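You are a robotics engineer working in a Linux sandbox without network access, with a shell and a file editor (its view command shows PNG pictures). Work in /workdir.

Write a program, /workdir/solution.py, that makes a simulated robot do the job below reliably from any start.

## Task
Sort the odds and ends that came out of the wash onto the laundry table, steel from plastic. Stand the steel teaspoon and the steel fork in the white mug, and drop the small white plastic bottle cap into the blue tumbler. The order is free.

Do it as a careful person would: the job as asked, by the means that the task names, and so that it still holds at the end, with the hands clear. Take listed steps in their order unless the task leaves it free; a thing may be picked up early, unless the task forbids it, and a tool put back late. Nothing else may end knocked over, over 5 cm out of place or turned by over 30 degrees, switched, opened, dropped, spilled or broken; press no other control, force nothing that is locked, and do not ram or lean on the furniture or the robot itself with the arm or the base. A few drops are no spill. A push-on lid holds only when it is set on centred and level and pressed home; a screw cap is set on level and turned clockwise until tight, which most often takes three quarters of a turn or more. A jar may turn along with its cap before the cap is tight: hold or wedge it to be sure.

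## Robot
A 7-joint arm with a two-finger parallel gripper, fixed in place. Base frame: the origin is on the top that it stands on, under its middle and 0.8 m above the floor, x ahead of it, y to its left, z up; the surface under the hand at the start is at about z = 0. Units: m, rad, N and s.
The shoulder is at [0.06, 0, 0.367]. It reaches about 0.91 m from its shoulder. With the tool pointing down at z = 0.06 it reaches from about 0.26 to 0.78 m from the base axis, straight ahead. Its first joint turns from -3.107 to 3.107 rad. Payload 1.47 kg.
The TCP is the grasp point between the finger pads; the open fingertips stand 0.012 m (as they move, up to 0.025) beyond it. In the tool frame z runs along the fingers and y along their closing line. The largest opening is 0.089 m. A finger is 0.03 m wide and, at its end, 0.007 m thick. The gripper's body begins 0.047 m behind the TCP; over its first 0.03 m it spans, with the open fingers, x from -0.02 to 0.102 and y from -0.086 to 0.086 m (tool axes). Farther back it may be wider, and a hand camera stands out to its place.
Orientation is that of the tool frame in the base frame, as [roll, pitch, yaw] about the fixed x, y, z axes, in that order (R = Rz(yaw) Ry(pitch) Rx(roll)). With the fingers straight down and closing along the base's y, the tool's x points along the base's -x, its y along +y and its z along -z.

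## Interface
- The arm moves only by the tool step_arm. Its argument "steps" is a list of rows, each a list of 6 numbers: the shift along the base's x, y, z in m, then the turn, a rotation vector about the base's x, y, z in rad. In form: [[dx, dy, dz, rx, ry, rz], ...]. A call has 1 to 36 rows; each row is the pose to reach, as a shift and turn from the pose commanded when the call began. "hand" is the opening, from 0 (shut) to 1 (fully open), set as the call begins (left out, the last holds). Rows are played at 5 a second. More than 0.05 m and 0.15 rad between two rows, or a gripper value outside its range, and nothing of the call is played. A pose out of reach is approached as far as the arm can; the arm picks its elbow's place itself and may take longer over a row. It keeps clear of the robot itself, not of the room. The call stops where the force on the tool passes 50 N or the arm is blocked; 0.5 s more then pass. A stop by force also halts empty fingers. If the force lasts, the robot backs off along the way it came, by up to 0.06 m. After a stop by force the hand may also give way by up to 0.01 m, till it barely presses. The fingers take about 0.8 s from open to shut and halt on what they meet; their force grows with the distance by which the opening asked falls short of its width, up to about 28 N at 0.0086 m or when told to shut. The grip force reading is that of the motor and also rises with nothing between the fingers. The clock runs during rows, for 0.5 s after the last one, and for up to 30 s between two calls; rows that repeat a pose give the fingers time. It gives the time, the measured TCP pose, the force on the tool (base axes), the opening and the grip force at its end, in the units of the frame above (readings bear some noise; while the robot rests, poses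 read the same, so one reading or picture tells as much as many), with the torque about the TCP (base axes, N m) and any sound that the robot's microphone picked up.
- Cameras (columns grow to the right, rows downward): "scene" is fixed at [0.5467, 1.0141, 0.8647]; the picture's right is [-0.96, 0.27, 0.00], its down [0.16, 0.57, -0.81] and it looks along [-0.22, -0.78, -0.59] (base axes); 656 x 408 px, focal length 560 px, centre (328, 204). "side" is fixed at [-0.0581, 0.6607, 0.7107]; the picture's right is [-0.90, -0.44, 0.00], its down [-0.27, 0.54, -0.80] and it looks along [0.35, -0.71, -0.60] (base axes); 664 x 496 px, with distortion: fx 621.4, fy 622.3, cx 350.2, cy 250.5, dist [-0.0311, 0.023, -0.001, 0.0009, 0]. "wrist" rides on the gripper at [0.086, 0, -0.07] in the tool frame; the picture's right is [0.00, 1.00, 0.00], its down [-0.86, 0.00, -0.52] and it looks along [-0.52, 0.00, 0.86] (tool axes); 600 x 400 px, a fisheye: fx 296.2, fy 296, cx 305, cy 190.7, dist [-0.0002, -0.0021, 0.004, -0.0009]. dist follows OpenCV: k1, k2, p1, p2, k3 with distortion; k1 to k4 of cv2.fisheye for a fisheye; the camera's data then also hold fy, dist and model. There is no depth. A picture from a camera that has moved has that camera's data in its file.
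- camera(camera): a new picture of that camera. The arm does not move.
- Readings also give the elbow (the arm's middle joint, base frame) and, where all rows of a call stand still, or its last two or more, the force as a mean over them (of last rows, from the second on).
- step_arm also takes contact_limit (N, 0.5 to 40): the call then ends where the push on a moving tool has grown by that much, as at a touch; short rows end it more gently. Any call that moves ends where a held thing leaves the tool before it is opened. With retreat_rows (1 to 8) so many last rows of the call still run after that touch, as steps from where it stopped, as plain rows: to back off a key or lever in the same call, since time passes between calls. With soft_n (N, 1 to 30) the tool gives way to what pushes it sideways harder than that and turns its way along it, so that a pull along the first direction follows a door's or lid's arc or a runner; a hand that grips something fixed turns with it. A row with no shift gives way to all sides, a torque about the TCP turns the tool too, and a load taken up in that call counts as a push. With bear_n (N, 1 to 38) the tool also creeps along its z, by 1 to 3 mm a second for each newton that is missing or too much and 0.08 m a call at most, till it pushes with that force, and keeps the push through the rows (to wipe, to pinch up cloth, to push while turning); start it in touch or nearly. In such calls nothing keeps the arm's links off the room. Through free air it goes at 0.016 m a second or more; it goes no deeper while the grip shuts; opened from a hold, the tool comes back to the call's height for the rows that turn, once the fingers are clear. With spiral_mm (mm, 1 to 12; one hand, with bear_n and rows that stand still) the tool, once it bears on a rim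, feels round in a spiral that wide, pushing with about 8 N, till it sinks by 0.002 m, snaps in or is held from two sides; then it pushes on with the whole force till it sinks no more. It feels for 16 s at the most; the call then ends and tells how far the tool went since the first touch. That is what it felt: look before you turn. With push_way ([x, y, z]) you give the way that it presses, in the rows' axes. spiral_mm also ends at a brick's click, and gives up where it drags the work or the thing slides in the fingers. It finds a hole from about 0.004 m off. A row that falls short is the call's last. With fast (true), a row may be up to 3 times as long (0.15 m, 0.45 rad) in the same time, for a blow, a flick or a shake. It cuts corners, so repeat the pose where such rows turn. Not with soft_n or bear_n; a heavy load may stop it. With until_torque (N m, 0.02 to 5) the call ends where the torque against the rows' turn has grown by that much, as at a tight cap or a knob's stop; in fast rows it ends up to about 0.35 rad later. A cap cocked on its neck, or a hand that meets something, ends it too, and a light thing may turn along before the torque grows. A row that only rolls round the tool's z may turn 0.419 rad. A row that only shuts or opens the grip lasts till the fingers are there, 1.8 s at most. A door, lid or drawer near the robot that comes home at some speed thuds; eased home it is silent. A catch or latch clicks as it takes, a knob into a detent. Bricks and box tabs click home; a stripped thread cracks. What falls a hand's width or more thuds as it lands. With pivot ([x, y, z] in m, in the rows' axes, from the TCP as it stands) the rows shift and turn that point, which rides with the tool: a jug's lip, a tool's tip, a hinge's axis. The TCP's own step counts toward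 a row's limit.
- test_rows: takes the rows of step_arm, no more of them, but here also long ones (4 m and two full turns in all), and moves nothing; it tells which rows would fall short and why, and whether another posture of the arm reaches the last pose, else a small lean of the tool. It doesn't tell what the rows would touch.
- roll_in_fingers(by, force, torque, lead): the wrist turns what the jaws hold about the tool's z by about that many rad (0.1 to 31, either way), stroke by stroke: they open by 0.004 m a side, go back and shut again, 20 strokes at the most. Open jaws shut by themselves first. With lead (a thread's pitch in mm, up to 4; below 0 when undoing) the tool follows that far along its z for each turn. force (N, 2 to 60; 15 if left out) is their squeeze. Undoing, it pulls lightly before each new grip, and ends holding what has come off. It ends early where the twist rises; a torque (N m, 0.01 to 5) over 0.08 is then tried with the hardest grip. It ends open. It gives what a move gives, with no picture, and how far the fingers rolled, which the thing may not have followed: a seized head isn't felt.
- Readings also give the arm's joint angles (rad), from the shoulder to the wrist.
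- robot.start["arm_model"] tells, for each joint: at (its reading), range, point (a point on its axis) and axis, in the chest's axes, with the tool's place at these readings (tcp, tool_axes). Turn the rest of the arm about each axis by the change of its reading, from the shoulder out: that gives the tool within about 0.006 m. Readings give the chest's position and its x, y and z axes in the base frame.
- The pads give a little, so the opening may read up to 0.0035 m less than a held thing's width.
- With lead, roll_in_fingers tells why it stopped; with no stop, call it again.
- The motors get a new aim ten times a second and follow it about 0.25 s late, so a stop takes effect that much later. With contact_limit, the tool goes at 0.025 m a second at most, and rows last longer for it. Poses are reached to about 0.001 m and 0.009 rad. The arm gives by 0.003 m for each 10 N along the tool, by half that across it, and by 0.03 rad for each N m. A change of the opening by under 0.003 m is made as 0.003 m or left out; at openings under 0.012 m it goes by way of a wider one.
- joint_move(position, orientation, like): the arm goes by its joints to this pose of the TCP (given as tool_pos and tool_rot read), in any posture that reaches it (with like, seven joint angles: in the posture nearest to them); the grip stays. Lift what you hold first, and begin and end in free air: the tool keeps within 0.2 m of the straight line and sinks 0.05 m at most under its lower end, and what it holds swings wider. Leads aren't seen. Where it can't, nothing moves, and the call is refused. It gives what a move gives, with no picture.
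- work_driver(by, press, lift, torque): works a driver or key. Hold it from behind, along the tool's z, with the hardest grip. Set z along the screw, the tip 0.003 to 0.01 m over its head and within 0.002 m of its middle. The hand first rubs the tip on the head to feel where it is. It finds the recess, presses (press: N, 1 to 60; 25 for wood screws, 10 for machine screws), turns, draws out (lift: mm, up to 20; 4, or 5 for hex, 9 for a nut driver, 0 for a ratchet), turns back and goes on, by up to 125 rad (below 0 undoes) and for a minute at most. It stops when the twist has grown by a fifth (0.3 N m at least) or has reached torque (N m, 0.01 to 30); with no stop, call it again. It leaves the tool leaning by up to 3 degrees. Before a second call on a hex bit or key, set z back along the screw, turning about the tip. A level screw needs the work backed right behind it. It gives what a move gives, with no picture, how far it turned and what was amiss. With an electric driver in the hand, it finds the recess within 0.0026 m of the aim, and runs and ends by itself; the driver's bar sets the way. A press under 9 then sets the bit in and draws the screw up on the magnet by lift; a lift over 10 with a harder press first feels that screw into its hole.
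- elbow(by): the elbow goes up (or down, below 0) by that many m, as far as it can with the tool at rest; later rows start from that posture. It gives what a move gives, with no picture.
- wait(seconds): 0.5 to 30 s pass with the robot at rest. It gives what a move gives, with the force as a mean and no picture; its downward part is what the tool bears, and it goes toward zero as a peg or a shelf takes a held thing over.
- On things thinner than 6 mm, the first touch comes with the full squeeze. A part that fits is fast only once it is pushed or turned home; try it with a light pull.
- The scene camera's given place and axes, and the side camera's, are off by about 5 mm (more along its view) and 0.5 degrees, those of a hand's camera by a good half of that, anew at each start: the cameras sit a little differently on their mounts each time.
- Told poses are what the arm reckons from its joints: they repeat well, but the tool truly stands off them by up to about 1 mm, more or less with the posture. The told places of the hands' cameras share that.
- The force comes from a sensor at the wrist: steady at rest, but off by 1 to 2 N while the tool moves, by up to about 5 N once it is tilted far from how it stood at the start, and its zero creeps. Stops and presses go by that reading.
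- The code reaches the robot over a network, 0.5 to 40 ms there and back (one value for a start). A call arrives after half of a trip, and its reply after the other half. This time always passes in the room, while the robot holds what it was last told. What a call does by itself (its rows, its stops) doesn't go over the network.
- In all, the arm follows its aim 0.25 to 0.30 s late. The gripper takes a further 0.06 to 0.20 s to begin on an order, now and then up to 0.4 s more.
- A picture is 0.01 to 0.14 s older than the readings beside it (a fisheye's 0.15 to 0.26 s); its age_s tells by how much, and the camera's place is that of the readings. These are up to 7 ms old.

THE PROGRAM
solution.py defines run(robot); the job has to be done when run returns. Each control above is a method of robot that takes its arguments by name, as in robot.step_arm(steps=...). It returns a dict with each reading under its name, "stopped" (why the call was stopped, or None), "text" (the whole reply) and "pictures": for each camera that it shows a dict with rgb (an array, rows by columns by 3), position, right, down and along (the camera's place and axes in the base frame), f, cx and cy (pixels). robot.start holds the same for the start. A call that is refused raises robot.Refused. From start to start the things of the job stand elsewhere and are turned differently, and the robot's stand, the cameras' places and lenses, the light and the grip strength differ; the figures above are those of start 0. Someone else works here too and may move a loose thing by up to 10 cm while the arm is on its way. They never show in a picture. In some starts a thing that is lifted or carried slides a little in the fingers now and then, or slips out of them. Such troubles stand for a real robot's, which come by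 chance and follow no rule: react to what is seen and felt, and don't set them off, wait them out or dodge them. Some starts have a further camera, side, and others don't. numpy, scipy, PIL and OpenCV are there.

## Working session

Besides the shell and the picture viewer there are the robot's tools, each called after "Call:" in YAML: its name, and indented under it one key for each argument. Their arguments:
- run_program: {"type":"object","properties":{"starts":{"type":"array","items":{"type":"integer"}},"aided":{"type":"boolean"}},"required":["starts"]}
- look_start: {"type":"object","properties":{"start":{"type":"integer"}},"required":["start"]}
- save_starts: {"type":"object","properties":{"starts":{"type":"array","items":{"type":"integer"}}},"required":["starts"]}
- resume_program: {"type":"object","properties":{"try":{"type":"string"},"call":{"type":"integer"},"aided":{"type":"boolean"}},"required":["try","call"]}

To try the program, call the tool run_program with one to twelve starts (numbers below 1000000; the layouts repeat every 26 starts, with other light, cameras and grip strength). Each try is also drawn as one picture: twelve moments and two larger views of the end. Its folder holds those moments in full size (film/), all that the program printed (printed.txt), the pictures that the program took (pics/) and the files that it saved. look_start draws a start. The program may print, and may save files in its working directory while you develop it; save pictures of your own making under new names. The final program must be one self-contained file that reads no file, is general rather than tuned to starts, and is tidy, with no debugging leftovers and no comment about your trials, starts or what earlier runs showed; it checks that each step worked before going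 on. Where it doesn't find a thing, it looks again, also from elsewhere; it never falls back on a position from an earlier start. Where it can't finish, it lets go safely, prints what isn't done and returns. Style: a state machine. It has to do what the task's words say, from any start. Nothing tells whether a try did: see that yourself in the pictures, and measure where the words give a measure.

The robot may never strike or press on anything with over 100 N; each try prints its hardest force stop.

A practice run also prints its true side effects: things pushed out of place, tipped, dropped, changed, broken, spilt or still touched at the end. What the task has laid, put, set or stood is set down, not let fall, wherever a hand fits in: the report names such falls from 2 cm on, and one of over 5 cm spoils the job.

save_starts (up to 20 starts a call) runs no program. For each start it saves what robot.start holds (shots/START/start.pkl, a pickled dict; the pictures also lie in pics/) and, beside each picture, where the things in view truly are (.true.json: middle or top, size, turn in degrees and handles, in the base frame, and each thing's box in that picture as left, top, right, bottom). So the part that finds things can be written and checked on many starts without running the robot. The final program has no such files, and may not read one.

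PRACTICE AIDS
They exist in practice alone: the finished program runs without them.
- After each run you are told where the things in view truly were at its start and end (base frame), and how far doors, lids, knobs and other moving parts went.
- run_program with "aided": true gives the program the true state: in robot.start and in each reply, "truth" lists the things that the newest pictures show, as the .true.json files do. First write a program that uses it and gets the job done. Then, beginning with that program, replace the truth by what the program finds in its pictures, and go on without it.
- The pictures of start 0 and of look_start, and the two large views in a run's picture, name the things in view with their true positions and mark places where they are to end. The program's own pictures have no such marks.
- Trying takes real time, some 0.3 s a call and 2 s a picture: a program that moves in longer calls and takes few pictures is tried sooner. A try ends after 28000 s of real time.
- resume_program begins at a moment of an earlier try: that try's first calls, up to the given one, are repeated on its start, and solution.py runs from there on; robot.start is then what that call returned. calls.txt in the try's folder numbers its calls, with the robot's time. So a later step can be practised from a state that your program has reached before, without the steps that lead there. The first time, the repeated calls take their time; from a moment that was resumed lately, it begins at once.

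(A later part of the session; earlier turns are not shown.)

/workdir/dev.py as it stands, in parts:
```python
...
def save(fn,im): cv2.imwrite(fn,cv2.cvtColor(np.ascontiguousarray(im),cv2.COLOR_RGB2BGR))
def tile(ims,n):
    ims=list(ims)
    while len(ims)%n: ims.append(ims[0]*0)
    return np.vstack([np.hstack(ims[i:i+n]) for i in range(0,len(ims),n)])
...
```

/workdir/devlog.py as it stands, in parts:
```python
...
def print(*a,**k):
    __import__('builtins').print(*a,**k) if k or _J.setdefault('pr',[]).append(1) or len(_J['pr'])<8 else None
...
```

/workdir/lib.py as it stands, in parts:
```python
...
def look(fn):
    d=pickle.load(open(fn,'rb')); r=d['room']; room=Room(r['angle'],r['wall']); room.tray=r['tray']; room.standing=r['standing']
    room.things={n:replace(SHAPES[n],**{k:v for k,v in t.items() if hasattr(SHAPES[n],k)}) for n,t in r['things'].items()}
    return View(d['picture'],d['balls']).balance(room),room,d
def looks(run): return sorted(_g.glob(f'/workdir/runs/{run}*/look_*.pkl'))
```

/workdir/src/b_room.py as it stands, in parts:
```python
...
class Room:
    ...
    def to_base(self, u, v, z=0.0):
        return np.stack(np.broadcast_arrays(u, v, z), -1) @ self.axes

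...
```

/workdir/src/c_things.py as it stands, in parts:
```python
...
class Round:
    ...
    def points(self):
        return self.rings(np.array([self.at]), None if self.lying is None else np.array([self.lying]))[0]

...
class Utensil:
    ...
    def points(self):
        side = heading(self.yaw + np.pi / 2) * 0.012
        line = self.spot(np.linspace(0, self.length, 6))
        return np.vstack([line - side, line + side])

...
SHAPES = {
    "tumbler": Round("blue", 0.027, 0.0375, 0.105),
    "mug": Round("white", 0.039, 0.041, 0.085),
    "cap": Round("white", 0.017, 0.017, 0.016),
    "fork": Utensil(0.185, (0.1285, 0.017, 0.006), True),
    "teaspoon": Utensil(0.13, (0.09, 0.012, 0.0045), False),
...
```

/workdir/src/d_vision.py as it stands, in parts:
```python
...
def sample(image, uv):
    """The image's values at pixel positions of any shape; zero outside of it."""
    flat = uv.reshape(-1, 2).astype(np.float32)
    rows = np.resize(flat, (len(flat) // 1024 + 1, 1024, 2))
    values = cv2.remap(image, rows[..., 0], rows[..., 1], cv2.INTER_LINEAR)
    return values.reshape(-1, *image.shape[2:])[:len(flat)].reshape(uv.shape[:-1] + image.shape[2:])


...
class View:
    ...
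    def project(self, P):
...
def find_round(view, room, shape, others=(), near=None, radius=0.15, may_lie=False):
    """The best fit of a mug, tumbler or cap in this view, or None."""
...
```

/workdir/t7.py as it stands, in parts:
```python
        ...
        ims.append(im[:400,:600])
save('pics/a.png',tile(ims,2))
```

```bash
cd /workdir && for s in 016_start1 017_start0 017_start3 017_start4 017_start7; do echo "== $s"; grep -B2 MOVED runs/$s/log.txt | grep -v 'OBS\|^--' | cut -c1-120; done; grep -v 'camera wrist\|OBS\|joint_move' runs/017_start3/log.txt | head -50 | cut -c1-170
```

```text
== 016_start1
STATE grasp cap
   MOVED cap [0.21, -0.025, 0.008] -> [0.196, -0.079, 0.008] -139.0 0
SETBACK the jaws shut to 0.0000 m, not to 0.0110 m
STATE recover teaspoon
   MOVED teaspoon [0.388, -0.06, 0.002] -> [0.378, -0.056, 0.002] 68.0 0
  110 joint_move  cl= t=178.2 p=[ 0.558  -0.0198  0.309 ] f=[ 0.1  0.2 -0.4] m=[-0.06  0.02 -0.02] w=0.0139 g=28.1 dq=0.
  111 joint_move  cl= t=179.0 p=[ 0.5412 -0.0271  0.295 ] f=[-0.1  0.4  0. ] m=[-0.06  0.03 -0.03] w=0.0139 g=27.6 dq=0.
   MOVED teaspoon [0.545, -0.045, 0.064] -> [0.55, -0.044, 0.065] 112.0 67
== 017_start0
STATE grasp cap
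   MOVED cap [0.38, -0.122, 0.008] -> [0.313, -0.177, 0.008] 17.0 0
  85 step_arm  cl=5.0 t=132.4 p=[0.2083 0.0061 0.0348] f=[-0.5  0.2  0.1] m=[-0.04 -0.06  0.03] w=0.0329 g=0.1   
  86 step_arm  cl=2.0 t=134.2 p=[0.2094 0.0063 0.0289] f=[0.  0.4 1. ] m=[-0.03 -0.06  0.03] w=0.0329 g=0.0  stopped in 
   MOVED teaspoon [0.202, 0.006, 0.002] -> [0.205, 0.003, 0.003] 34.0 0
  138 step_arm  cl=5.0 t=233.5 p=[0.568  0.0848 0.1263] f=[-0.5 -0.4 -0.5] m=[-0.02 -0.03  0.04] w=0.014 g=27.8    off=[
  139 step_arm  cl=2.0 t=236.5 p=[0.5693 0.0879 0.1119] f=[-0.6 -0.6  0.4] m=[ 0.   -0.05  0.05] w=0.014 g=28.4  stopped
   MOVED teaspoon [0.565, 0.064, 0.062] -> [0.568, 0.071, 0.059] 89.0 54
== 017_start3
   HOLD pitch 0B w=0.0097 shift=False spine=[-0.034   0.      0.0228  0.096  -0.      0.0228]
STATE grasp teaspoon
   MOVED teaspoon [0.225, 0.286, 0.002] -> [0.171, 0.237, 0.002] 49.0 0
  36 step_arm  cl=5.0 t=55.4 p=[0.2078 0.2655 0.03  ] f=[-0.1 -0.2  0.2] m=[ 0.04 -0.01  0.01] w=0.0336 g=0.1   
  37 step_arm  cl=2.0 t=56.5 p=[0.2077 0.2656 0.0295] f=[-0.3 -0.4  0.8] m=[ 0.04 -0.03  0.01] w=0.0336 g=0.0  stopped i
   MOVED teaspoon [0.171, 0.237, 0.002] -> [0.175, 0.234, 0.002] 49.0 0
  49 step_arm  cl=5.0 t=79.9 p=[0.1778 0.2353 0.0349] f=[ 0.  -0.2  0. ] m=[ 0.03  0.01 -0.02] w=0.0328 g=0.0   
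  50 step_arm  cl=2.0 t=81.8 p=[0.1777 0.2352 0.0289] f=[ 0.4 -0.3  0.4] m=[ 0.06  0.06 -0.05] w=0.0328 g=0.0  stopped i
   MOVED teaspoon [0.174, 0.236, 0.002] -> [0.177, 0.233, 0.003] 52.0 0
  85 step_arm  cl=5.0 t=136.5 p=[0.3526 0.5607 0.0308] f=[ 0.1  0.  -0.2] m=[-0.01  0.01  0.01] w=0.0328 g=0.1   
  86 step_arm  cl=2.0 t=138.4 p=[0.3533 0.5617 0.0249] f=[-0.2  0.1  0.2] m=[0. 0. 0.] w=0.0328 g=0.0  stopped in row 7:
   MOVED fork [0.328, 0.494, 0.002] -> [0.332, 0.493, 0.002] -107.0 0
  150 step_arm  cl=5.0 t=232.6 p=[0.0646 0.3247 0.0429] f=[ 0.4  0.2 -0.1] m=[-0.05  0.06 -0.01] w=0.0888 g=0.0   
  151 step_arm  cl=2.0 t=233.5 p=[0.0647 0.325  0.0428] f=[ 0.3 -0.4  0.7] m=[ 0.05  0.04 -0.01] w=0.0888 g=0.0  stopped
   MOVED tumbler [0.059, 0.315, 0.032] -> [0.065, 0.315, 0.032] 175.0 85
  238 joint_move  cl= t=364.5 p=[0.3751 0.319  0.2467] f=[ 0.   0.  -0.4] m=[-0.06 -0.02  0.01] w=0.0095 g=27.8 dq=0.05 
  239 step_arm  cl=5.0 t=369.4 p=[0.3693 0.3221 0.1442] f=[ 0.   0.1 -0.1] m=[-0.05  0.01  0.01] w=0.0095 g=28.1    off=
   MOVED fork [0.4, 0.295, 0.077] -> [0.404, 0.295, 0.08] 136.0 54
== 017_start4
STATE grasp cap
   MOVED cap [0.293, -0.125, 0.008] -> [0.304, -0.18, 0.008] -176.0 0
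  124 step_arm  cl=5.0 t=209.1 p=[0.5517 0.0194 0.0336] f=[ 0.  -0.4 -0.2] m=[0.05 0.   0.02] w=0.0331 g=0.2   
  125 step_arm  cl=2.0 t=210.5 p=[0.5522 0.0206 0.0309] f=[ 0.  -0.5  0.3] m=[0.07 0.04 0.03] w=0.0331 g=0.2  stopped in
   MOVED fork [0.522, -0.025, 0.002] -> [0.523, -0.03, 0.002] -115.0 0
SETBACK the jaws shut to 0.0000 m, not to 0.0132 m
STATE recover fork
   MOVED fork [0.523, -0.03, 0.002] -> [0.529, -0.045, 0.002] -116.0 0
  137 step_arm  cl=5.0 t=232.9 p=[0.5607 0.0104 0.0348] f=[ 0.5 -1.  -0.4] m=[0.12 0.05 0.1 ] w=0.0329 g=0.0   
  138 step_arm  cl=2.0 t=234.3 p=[0.5614 0.0102 0.0316] f=[ 0.3 -0.6 -0.2] m=[0.07 0.03 0.06] w=0.0329 g=0.0  stopped in
   MOVED fork [0.529, -0.045, 0.002] -> [0.522, -0.049, 0.002] -127.0 0
SETBACK the jaws shut to 0.0000 m, not to 0.0146 m
STATE recover fork
   MOVED fork [0.522, -0.049, 0.002] -> [0.528, -0.064, 0.002] -127.0 0
  151 step_arm  cl=5.0 t=255.7 p=[ 0.573  -0.0007  0.0342] f=[ 0.3 -1.2 -0.5] m=[ 0.12 -0.02  0.12] w=0.0329 g=0.1   
  152 step_arm  cl=2.0 t=257.5 p=[ 0.5736 -0.0009  0.0282] f=[ 0.8 -1.7 -0.5] m=[0.16 0.   0.18] w=0.0329 g=0.1  stopped
   MOVED fork [0.527, -0.064, 0.002] -> [0.513, -0.068, 0.002] -128.0 0
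  163 step_arm  cl=5.0 t=276.4 p=[ 0.5352 -0.0275  0.0337] f=[ 0.5 -1.7 -0.9] m=[ 0.17 -0.03  0.18] w=0.0329 g=0.0   
  164 step_arm  cl=2.0 t=278.2 p=[ 0.5355 -0.0271  0.0279] f=[ 0.5 -1.8 -0.2] m=[ 0.18 -0.01  0.17] w=0.0329 g=0.1  stop
   MOVED fork [0.512, -0.068, 0.002] -> [0.503, -0.06, 0.002] -145.0 0
SETBACK the jaws shut to 0.0000 m, not to 0.0132 m
STATE recover fork
   MOVED fork [0.503, -0.06, 0.002] -> [0.502, -0.043, 0.002] -145.0 0
SETBACK the jaws shut to 0.0000 m, not to 0.0077 m
STATE recover fork
   MOVED fork [0.501, -0.041, 0.002] -> [0.513, -0.048, 0.002] -134.0 0
  193 step_arm  cl=5.0 t=328.5 p=[ 0.5503 -0.0159  0.0358] f=[ 0.4 -1.  -0.7] m=[0.13 0.   0.08] w=0.0329 g=0.0   
  194 step_arm  cl=2.0 t=330.0 p=[ 0.5502 -0.0156  0.0315] f=[ 0.3 -1.1 -0.2] m=[0.15 0.03 0.09] w=0.0329 g=0.1  stopped
   MOVED fork [0.513, -0.048, 0.002] -> [0.509, -0.042, 0.002] -143.0 0
SETBACK the jaws shut to 0.0000 m, not to 0.0132 m
STATE recover fork
   MOVED fork [0.509, -0.042, 0.002] -> [0.509, -0.059, 0.002] -143.0 0
== 017_start7
STATE survey None
STATE choose None
STATE inspect tumbler
STATE survey tumbler
STATE choose tumbler
STATE inspect tumbler
STATE survey tumbler
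STATE choose tumbler
STATE inspect tumbler
STATE survey tumbler
STATE choose tumbler
STATE inspect tumbler
STATE survey tumbler
STATE choose tumbler
STATE inspect teaspoon
STATE approach teaspoon
  31 step_arm 0.3707865168539326 cl= t=43.8 p=[0.2539 0.2419 0.1549] f=[-0.2  0.1  0.1] m=[ 0.01 -0.03 -0.01] w=0.0336 g=0.0   
   HOLD pitch 0B w=0.0097 shift=False spine=[-0.034   0.      0.0228  0.096  -0.      0.0228]
STATE grasp teaspoon
   MOVED teaspoon [0.225, 0.286, 0.002] -> [0.171, 0.237, 0.002] 49.0 0
  36 step_arm  cl=5.0 t=55.4 p=[0.2078 0.2655 0.03  ] f=[-0.1 -0.2  0.2] m=[ 0.04 -0.01  0.01] w=0.0336 g=0.1   
  37 step_arm  cl=2.0 t=56.5 p=[0.2077 0.2656 0.0295] f=[-0.3 -0.4  0.8] m=[ 0.04 -0.03  0.01] w=0.0336 g=0.0  stopped in row 3: the force on the tool changed by as much 
   MOVED teaspoon [0.171, 0.237, 0.002] -> [0.175, 0.234, 0.002] 49.0 0
  38 step_arm 0.0 cl= t=57.9 p=[0.2077 0.2653 0.0295] f=[-0.3 -0.1  0.1] m=[ 0.02 -0.04  0.  ] w=0.0 g=22.9   
SETBACK the jaws shut to 0.0000 m, not to 0.0097 m
STATE recover teaspoon
  39 step_arm 0.3707865168539326 cl= t=59.2 p=[0.2077 0.2652 0.0296] f=[ 0.  -0.5  0.7] m=[0.06 0.02 0.  ] w=0.0328 g=0.1   
  40 step_arm  cl= t=62.0 p=[0.2066 0.2655 0.1432] f=[-0.4  0.1  0. ] m=[-0.02 -0.04 -0.01] w=0.0328 g=0.1   
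STATE choose teaspoon
STATE inspect teaspoon
STATE approach teaspoon
  44 step_arm 0.3707865168539326 cl= t=67.9 p=[0.2153 0.2851 0.1642] f=[ 0.1 -0.3  0. ] m=[0.04 0.03 0.  ] w=0.0328 g=0.0   
   HOLD pitch -30B w=0.0062 shift=True spine=[-0.0466 -0.      0.0581  0.066  -0.     -0.0069]
STATE grasp teaspoon
  49 step_arm  cl=5.0 t=79.9 p=[0.1778 0.2353 0.0349] f=[ 0.  -0.2  0. ] m=[ 0.03  0.01 -0.02] w=0.0328 g=0.0   
  50 step_arm  cl=2.0 t=81.8 p=[0.1777 0.2352 0.0289] f=[ 0.4 -0.3  0.4] m=[ 0.06  0.06 -0.05] w=0.0328 g=0.0  stopped in row 7: the force on the tool changed by as much 
   MOVED teaspoon [0.174, 0.236, 0.002] -> [0.177, 0.233, 0.003] 52.0 0
  51 step_arm 0.0 cl= t=83.0 p=[0.1777 0.2352 0.0292] f=[0.3 0.2 0.9] m=[ 0.03  0.   -0.01] w=0.0101 g=28.1   
  52 step_arm  cl= t=85.7 p=[0.2154 0.2795 0.1472] f=[0.1 0.1 0. ] m=[ 0.    0.02 -0.01] w=0.0101 g=27.7    off=[ 2.3  0.1 -1. ]
STATE set_down teaspoon
  54 step_arm  cl=5.0 t=93.2 p=[0.2375 0.3679 0.0412] f=[0.2 0.  0.3] m=[ 0.02  0.02 -0.01] w=0.0101 g=27.6    off=[ 2.3 -0.2 -1. ]
  55 step_arm  cl=2.0 t=95.2 p=[0.2374 0.3681 0.0334] f=[ 0.2 -0.3 -0.1] m=[ 0.03  0.04 -0.02] w=0.0101 g=27.9  stopped in row 7: the force on the tool changed by as much
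  56 step_arm 0.3707865168539326 cl= t=96.4 p=[0.2374 0.368  0.0334] f=[0.2 0.  0. ] m=[-0.01  0.04 -0.01] w=0.0328 g=0.1    off=[ 2.   0.1 -1.7]
  58 step_arm  cl= t=100.2 p=[0.2376 0.3684 0.1499] f=[-0.3  0.  -0.5] m=[-0.05 -0.01  0.02] w=0.0328 g=0.1   
STATE choose teaspoon
STATE inspect teaspoon
STATE survey teaspoon
STATE choose teaspoon
STATE inspect teaspoon
STATE survey teaspoon
```

```bash
cd /workdir && export OMP_NUM_THREADS=1; cat > t9.py <<'E'
from lib import *
import sys
ims=[]
for a in sys.argv[1:]:
    run,ns=a.split(':'); L=looks(run)
    for fn in (L[slice(*map(int,ns.split('-')))] if '-' in ns else [f for f in L if int(f[-7:-4]) in map(int,ns.split(','))]):
        v,room,d=look(fn); im=(v.rgb*(0.6+0.4*v.open[...,None])).astype(np.uint8); im=cv2.resize(im,(600,400))
        cv2.putText(im,run[-7:]+' '+fn[-7:-4]+' '+str(d['state'])+' '+str(d['name']),(5,20),0,0.6,(255,255,0),2); ims.append(im)
im=tile(ims,3 if len(ims)>4 else 2)
save('pics/a.png',im if im.shape[1]<1500 else cv2.resize(im,None,fx=0.8,fy=0.8,interpolation=cv2.INTER_AREA))
E
python t9.py 017_start3:0-3 017_start6:0-3 017_start7:0-3 017_start8:3-6; for s in 3 6 7; do grep OBS runs/017_start$s/log.txt | head -7 | cut -c1-200; echo; done
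```

```text
   OBS *mug s=0.66 e=5.9 d=0.6 ears14 | *cap s=0.94 e=7.6 d=2.9 | *fork s=0.84 e=5.7 d=2.1 dy=0 | *teaspoon s=0.92 e=5.6 d=1.9 dy=-1 7.4s
   OBS *mug s=0.66 e=5.9 d=0.6 ears14 | cap s=0.94 e=7.6 d=2.9 | *fork s=0.84 e=5.7 d=2.1 dy=0 | *teaspoon s=0.92 e=5.6 d=1.9 dy=-1 | *tumbler s=0.73 e=11.5 d=10.4 1.5s
   OBS *mug s=0.66 e=5.9 d=0.6 ears8 | *cap s=0.94 e=7.6 d=2.9 | *fork s=0.84 e=5.7 d=2.1 dy=0 | *teaspoon s=0.92 e=5.6 d=1.9 dy=-1 | *tumbler s=0.73 e=11.5 d=10.4 3.2s
   OBS *mug s=0.52 e=3.8 d=6.2 ears6 | *cap s=0.88 e=4.5 d=0.9 | *fork s=0.80 e=6.6 d=6.0 dy=0 | *teaspoon s=0.90 e=4.0 d=4.2 dy=0 | *tumbler s=0.56 e=7.2 d=3.2 0.8s
   OBS *mug s=0.52 e=3.8 d=6.2 ears6 | *cap s=0.88 e=4.5 d=0.9 | fork s=0.80 e=6.6 d=6.0 dy=0 | *teaspoon s=0.90 e=4.4 d=2.8 dy=-1 1.3s
   OBS *mug s=0.52 e=3.8 d=6.5 ears6 | *cap s=0.87 e=4.5 d=0.8 | *fork s=0.78 e=7.1 d=5.8 dy=0 | *teaspoon s=0.90 e=4.0 d=4.2 dy=0 | *tumbler s=0.55 e=7.2 d=3.5 0.8s
   OBS *mug s=0.52 e=3.8 d=6.5 ears6 | *cap s=0.87 e=4.5 d=0.8 | fork s=0.78 e=7.1 d=5.8 dy=0 | *teaspoon s=0.90 e=4.4 d=3.0 dy=-1 1.7s

   OBS *tumbler s=0.53 e=5.8 d=5.1 | *mug s=0.63 e=5.2 d=1.1 ears13 | *cap s=0.87 e=7.6 d=2.3 | *fork s=0.91 e=5.9 d=2.5 dy=0 | *teaspoon s=0.92 e=5.2 d=1.9 dy=0 5.4s
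   OBS *tumbler s=0.53 e=5.8 d=5.1 | *mug s=0.63 e=5.2 d=1.1 ears6 | *cap s=0.87 e=7.6 d=2.3 | *fork s=0.91 e=5.9 d=2.5 dy=0 | *teaspoon s=0.92 e=5.2 d=1.9 dy=0 1.6s
   OBS *tumbler s=0.53 e=5.8 d=5.1 | *mug s=0.63 e=5.2 d=1.1 ears4 | *cap s=0.87 e=7.6 d=2.3 | *fork s=0.91 e=5.9 d=2.5 dy=0 | *teaspoon s=0.92 e=5.2 d=1.9 dy=0 1.6s
   OBS *tumbler s=0.55 e=4.3 d=4.9 | *mug s=0.67 e=3.7 d=0.9 ears3 | *cap s=0.86 e=4.7 d=2.6 | *fork s=0.93 e=4.1 d=1.4 dy=0 | *teaspoon s=0.91 e=4.1 d=1.7 dy=1 2.4s
   OBS mug s=0.67 e=3.7 d=0.9 ears3 | *cap s=0.79 e=2.7 d=1.0 | fork s=0.93 e=4.1 d=1.4 dy=0 | *teaspoon s=0.92 e=3.5 d=1.4 dy=-1 3.6s
   OBS *mug s=0.59 e=3.7 d=0.7 ears3 | *cap s=0.79 e=2.7 d=1.0 | *fork s=0.94 e=4.1 d=1.7 dy=0 | *teaspoon s=0.92 e=4.1 d=1.6 dy=1 | *tumbler s=0.54 e=4.3 d=5.0 0.8s
   OBS mug s=0.59 e=3.7 d=0.7 ears3 | *cap s=0.80 e=2.7 d=1.0 | fork s=0.94 e=4.1 d=1.7 dy=0 | *teaspoon s=0.92 e=3.5 d=1.8 dy=-1 2.0s

   OBS *tumbler s=0.68 e=6.5 d=8.5 | *cap s=0.95 e=10.4 d=9.8 | *fork s=0.92 e=5.3 d=4.7 dy=0 | *teaspoon s=0.87 e=7.9 d=7.7 dy=-3 5.4s
   OBS *tumbler s=0.68 e=6.5 d=8.5 | *cap s=0.95 e=10.4 d=9.8 | *fork s=0.92 e=5.3 d=4.7 dy=0 | teaspoon s=0.87 e=7.9 d=7.7 dy=-3 | *mug s=0.76 e=10.2 [0.6185 0.095 ] 1.6s
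   OBS *tumbler s=0.68 e=6.5 d=8.5 | *cap s=0.95 e=10.4 d=9.8 | *fork s=0.92 e=5.3 d=4.7 dy=0 | *teaspoon s=0.87 e=7.9 d=7.7 dy=-3 | *mug s=0.76 e=10.2 [0.6185 0.095 ] 1.6s
   OBS *tumbler s=0.54 e=3.5 d=4.8 | *cap s=0.69 e=6.2 d=9.5 | *fork s=0.95 e=4.2 d=3.2 dy=0 | *teaspoon s=0.93 e=4.8 d=5.8 dy=-2 | *mug s=0.42 e=11.0 d=7.1 ears15 2.3s
   OBS *tumbler s=0.48 e=3.3 d=1.7 | *cap s=0.86 e=3.9 d=4.7 | fork s=0.95 e=4.2 d=3.2 dy=0 | *teaspoon s=0.91 e=5.3 d=3.0 dy=-1 | *mug s=0.42 e=11.0 d=7.1 ears15 3.3s
   OBS *tumbler s=0.45 e=3.7 d=6.6 | *cap s=0.86 e=3.9 d=4.7 | fork s=0.95 e=4.2 d=3.2 dy=0 | teaspoon s=0.91 e=5.3 d=3.0 dy=-1 | *mug s=0.46 e=3.9 d=2.4 ears8 0.8s
   OBS tumbler s=0.45 e=3.7 d=6.6 | *cap s=0.72 e=2.7 d=4.4 | fork s=0.95 e=4.2 d=3.2 dy=0 | *teaspoon s=0.90 e=3.6 d=6.9 dy=-1 | mug s=0.46 e=3.9 d=2.4 ears8 1.2s
```

View /workdir/pics/a.png

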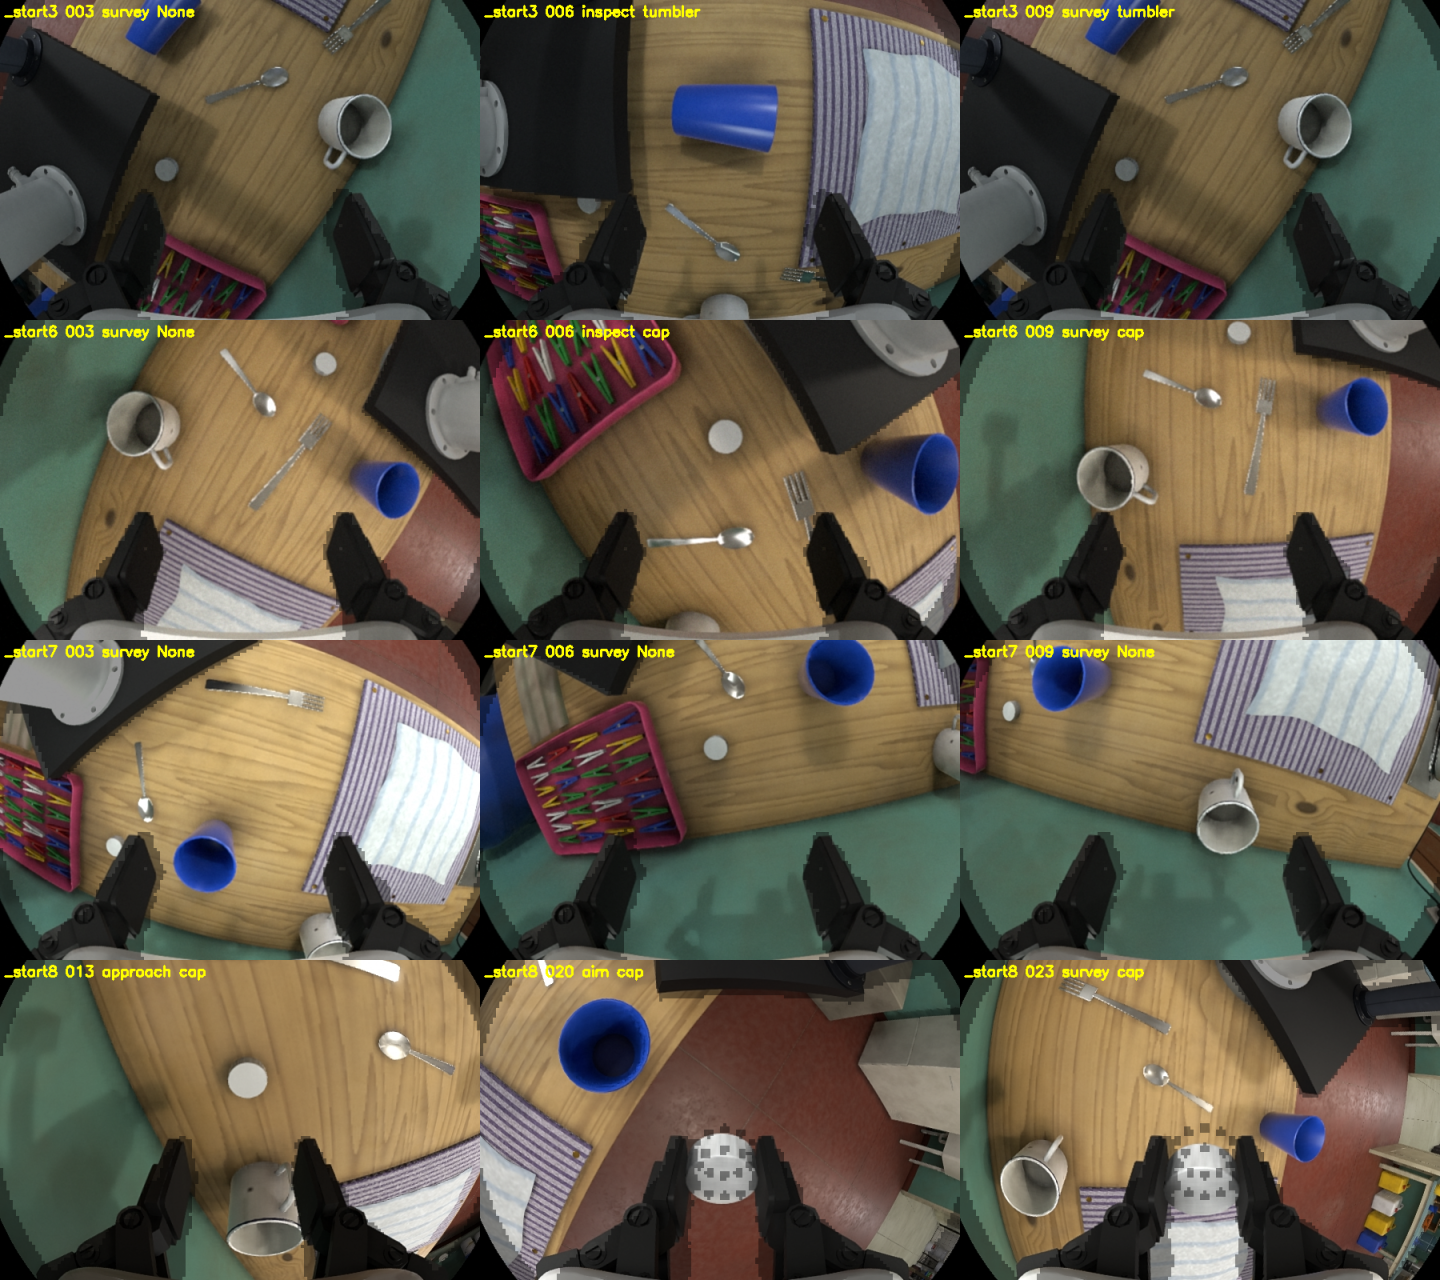

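```bash
cd /workdir && export OMP_NUM_THREADS=1; cat > t10.py <<'E'
from lib import *
import sys
ims=[]
for a in sys.argv[1:]:
    run,n,name=a.split(':'); v,room,d=look([f for f in looks(run) if int(f[-7:-4])==int(n)][0])
    f=find_round(v,room,SHAPES[name],may_lie=name=='tumbler'); print(a,f.score,f.at,f.lying,d['truth'].get(name,{}).get('centre'))
    uv=v.project(f.points()); c=uv.mean(0).round().astype(int)
    for im in (v.rgb,np.dstack([v.maps[f.colour]*255]*3).astype(np.uint8)):
        im=cv2.resize(im,None,fx=2,fy=2,interpolation=cv2.INTER_CUBIC)
        for p in uv: cv2.circle(im,tuple((p*2+0.5).round().astype(int)),1,(255,0,0),-1)
        im=cv2.copyMakeBorder(im,170,170,170,170,0); ims.append(im[2*c[1]:2*c[1]+340,2*c[0]:2*c[0]+340])
save('pics/a.png',tile(ims,4))
E
python t10.py 017_start3:6:tumbler 017_start6:6:tumbler 017_start8:20:tumbler 017_start7:9:mug 017_start8:13:mug 017_start3:3:mug
```

```text
017_start3:6:tumbler 0.3897462419682644 (np.float64(0.060875000000000186), np.float64(0.3203437500000015)) 1.4897963267948966 [0.059, 0.315, 0.032]
017_start6:6:tumbler 0.3503221671677957 (np.float64(0.20971875000000118), np.float64(-0.03353125000000018)) None [0.208, -0.039, 0.053]
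017_start8:20:tumbler 0.3676242272109346 (np.float64(0.19826440372326712), np.float64(0.2589413148979278)) None [0.193, 0.264, 0.053]
017_start7:9:mug 0.459158457812122 (np.float64(0.6184740468536526), np.float64(0.08973421954123355)) None [0.607, 0.102, 0.043]
017_start8:13:mug 0.4906980474018115 (np.float64(0.5311531378259287), np.float64(0.035379230223462114)) None [0.511, 0.032, 0.043]
017_start3:3:mug 0.5225268388177444 (np.float64(0.38449250000000024), np.float64(0.3195099999999989)) None [0.38, 0.3, 0.043]
```

View /workdir/pics/a.png

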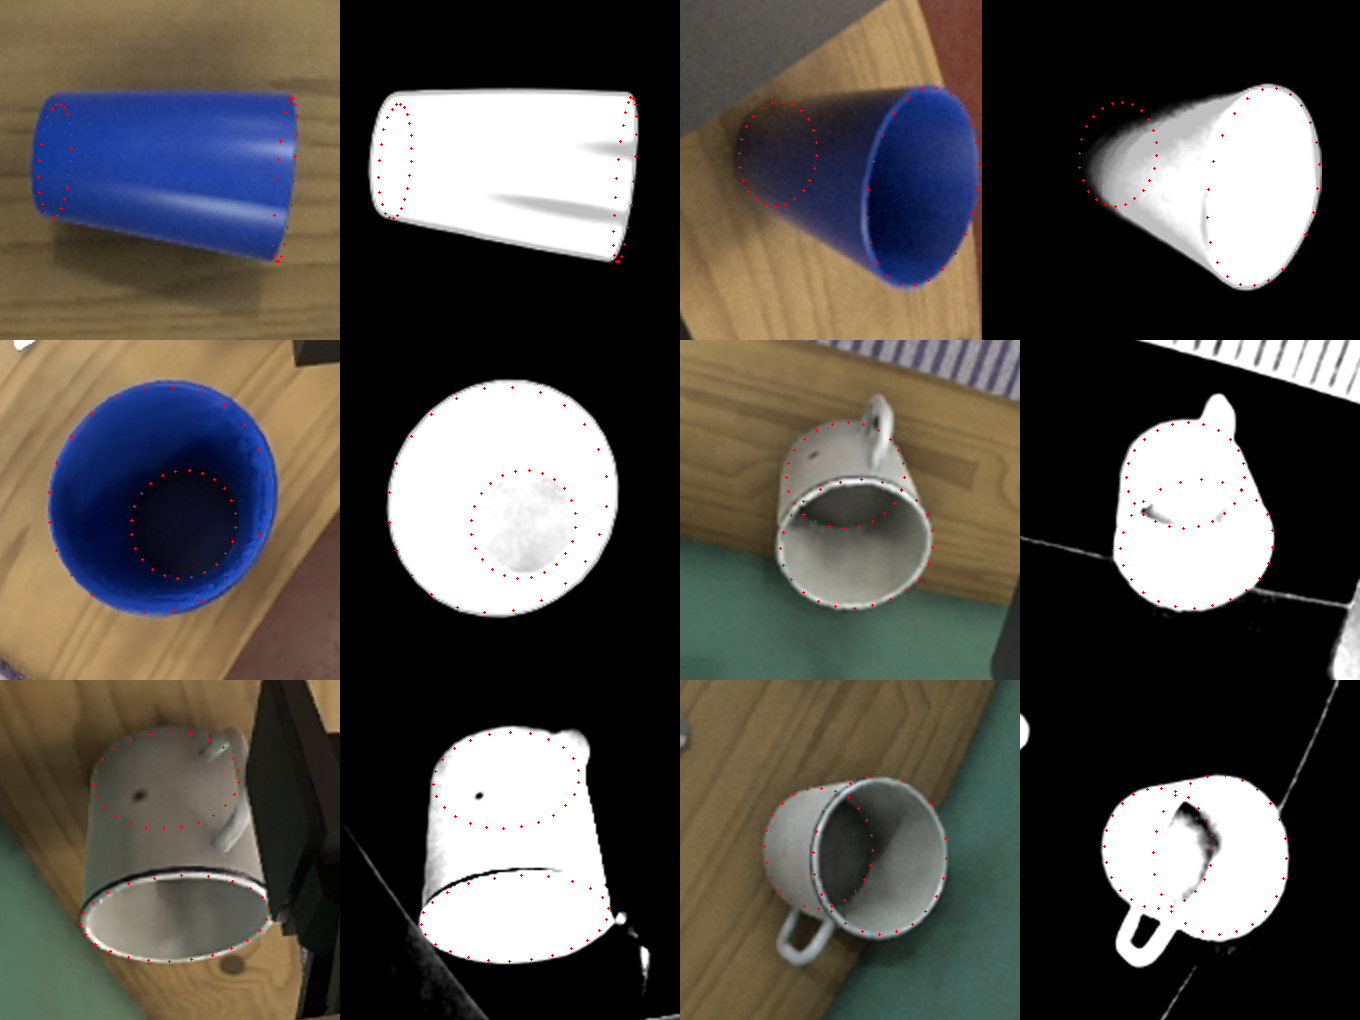

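```bash
cd /workdir && export OMP_NUM_THREADS=1
cat runs/017_start7/printed.txt; grep -A3 'inspect fork' runs/017_start7/log.txt | grep -v 'camera\|^--' | cut -c1-200 | head -12; grep OBS runs/017_start7/log.txt | tail -8 | cut -c1-150; L=$(ls runs/017_start7/look_* | tail -4 | sed 's/.*look_//;s/.pkl//' | tr '\n' ',' | sed 's/,$//'); python t9.py 017_start7:$L
cat > t11.py <<'E'
from lib import *
import sys
# outer edge of the pink rim per wrist view, for trial heights
for run in ('017_start0','017_start6','017_start7','017_start2'):
    R=[]
    for fn in looks(run)[:40]:
        v,room,d=look(fn); (u0,v0,_),(u1,v1,_)=room.tray
        U=np.arange(u1-0.05,u1+0.03,0.001); row=[]
        for z in(0.035,):
            uv=v.project(room.to_base(U[:,None],np.linspace(v0+0.06,v1-0.04,30),z)); op=sample(v.open,uv); p=(sample(v.maps['pink'],uv)*op).sum(1)/(op.sum(1)+1e-6)
            if op.mean(1).min()>0.5 and (p>0.6).any():
                e=U[p>0.6].max(); c=v.position@room.axes.T; R.append(((c[0]-e)/(c[2]-z),e))
    R=np.array(sorted(R)); print(run,round(u1,3),' '.join('%.2f:%.0f'%(a,b*1000) for a,b in R))
E
python t11.py
```

```text
teaspoon, approach: the tumbler is not where it was
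Not done: the fork is not in the mug.
STATE inspect fork
  99 joint_move  cl= t=160.0 p=[0.242  0.2032 0.1552] f=[ 0.   0.  -0.4] m=[ 0.    0.02 -0.02] w=0.0327 g=0.1 dq=0.02  
   OBS *fork s=0.94 e=2.7 d=3.5 dy=0 | mug s=0.48 e=3.3 d=2.3 ears5 | teaspoon s=0.91 e=2.7 d=3.5 dy=-0 0.9s
STATE inspect fork
  105 joint_move  cl= t=167.8 p=[0.2451 0.2002 0.1548] f=[ 0.1 -0.3 -0.3] m=[ 0.04  0.04 -0.02] w=0.0327 g=0.1 dq=0.08  
   OBS *fork s=0.94 e=2.7 d=3.1 dy=0 | mug s=0.48 e=3.3 d=2.3 ears5 | teaspoon s=0.91 e=2.7 d=3.5 dy=-0 2.1s
STATE inspect fork
  121 joint_move  cl= t=188.4 p=[0.3825 0.1731 0.2008] f=[0.  0.3 0.1] m=[-0.04  0.    0.  ] w=0.0327 g=0.0 dq=0.13  
  122 joint_move  cl= t=189.8 p=[0.2357 0.2084 0.1552] f=[ 0.  -0.2 -0.5] m=[ 0.04  0.04 -0.02] w=0.0327 g=0.0 dq=0.09  
STATE inspect fork
  128 joint_move  cl= t=199.2 p=[0.2466 0.1997 0.1551] f=[-0.2  0.1 -0.4] m=[-0.01  0.02  0.  ] w=0.0327 g=0.1 dq=0.03  
   OBS *fork s=0.94 e=2.7 d=2.7 dy=0 | mug s=0.49 e=3.3 d=1.9 ears5 | teaspoon s=0.91 e=4.6 d=4.8 dy=-0 0.9s
   OBS *fork s=0.94 e=2.7 d=3.1 dy=0 0.6s
   OBS fork s=0.94 e=2.7 d=3.1 dy=0 | *tumbler s=0.44 e=2.9 d=3.0 | *mug s=0.74 e=5.5 d=0.6 ears20 0.5s
   OBS *fork s=0.95 e=2.7 d=3.1 dy=0 | mug s=0.74 e=5.5 d=0.6 ears20 1.0s
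   OBS fork s=0.95 e=2.7 d=3.1 dy=0 | *mug s=0.71 e=5.5 d=0.8 ears20 | *tumbler s=0.44 e=2.9 d=3.0 0.4s
   OBS *fork s=0.94 e=2.7 d=3.1 dy=0 | mug s=0.71 e=5.5 d=0.8 ears20 0.6s
   OBS fork s=0.94 e=2.7 d=3.1 dy=0 | *mug s=0.74 e=5.5 d=0.9 ears20 | *tumbler s=0.43 e=2.9 d=2.8 0.5s
   OBS *fork s=0.95 e=2.7 d=2.7 dy=0 | mug s=0.74 e=5.5 d=0.9 ears20 0.5s
   OBS fork s=0.95 e=2.7 d=2.7 dy=0 | *mug s=0.69 e=5.4 d=1.0 ears19 | *tumbler s=0.43 e=2.9 d=3.0 0.4s
017_start0 0.095 0.12:60 0.15:62 0.15:62 0.15:62 0.15:62 0.16:61 0.16:62 0.29:65 0.31:64 0.50:73 0.50:72 1.10:92 1.20:90 1.21:91 1.21:90 1.26:90 1.27:91 1.27:90 1.31:98 1.61:106
017_start6 0.027 0.32:15 0.32:16 0.32:15 0.32:16 0.32:15 0.33:15 0.33:15 0.33:15 0.57:22 0.89:30 0.98:34
017_start7 0.027 0.27:14 0.35:16 0.48:17 0.48:17 0.57:20 0.76:22 0.78:22 0.79:26 0.79:21 1.00:38 1.24:36 1.44:38
017_start2 0.048 0.26:17 0.46:25 0.49:15 0.90:34 0.94:41 1.22:51 1.27:49 1.58:48
```

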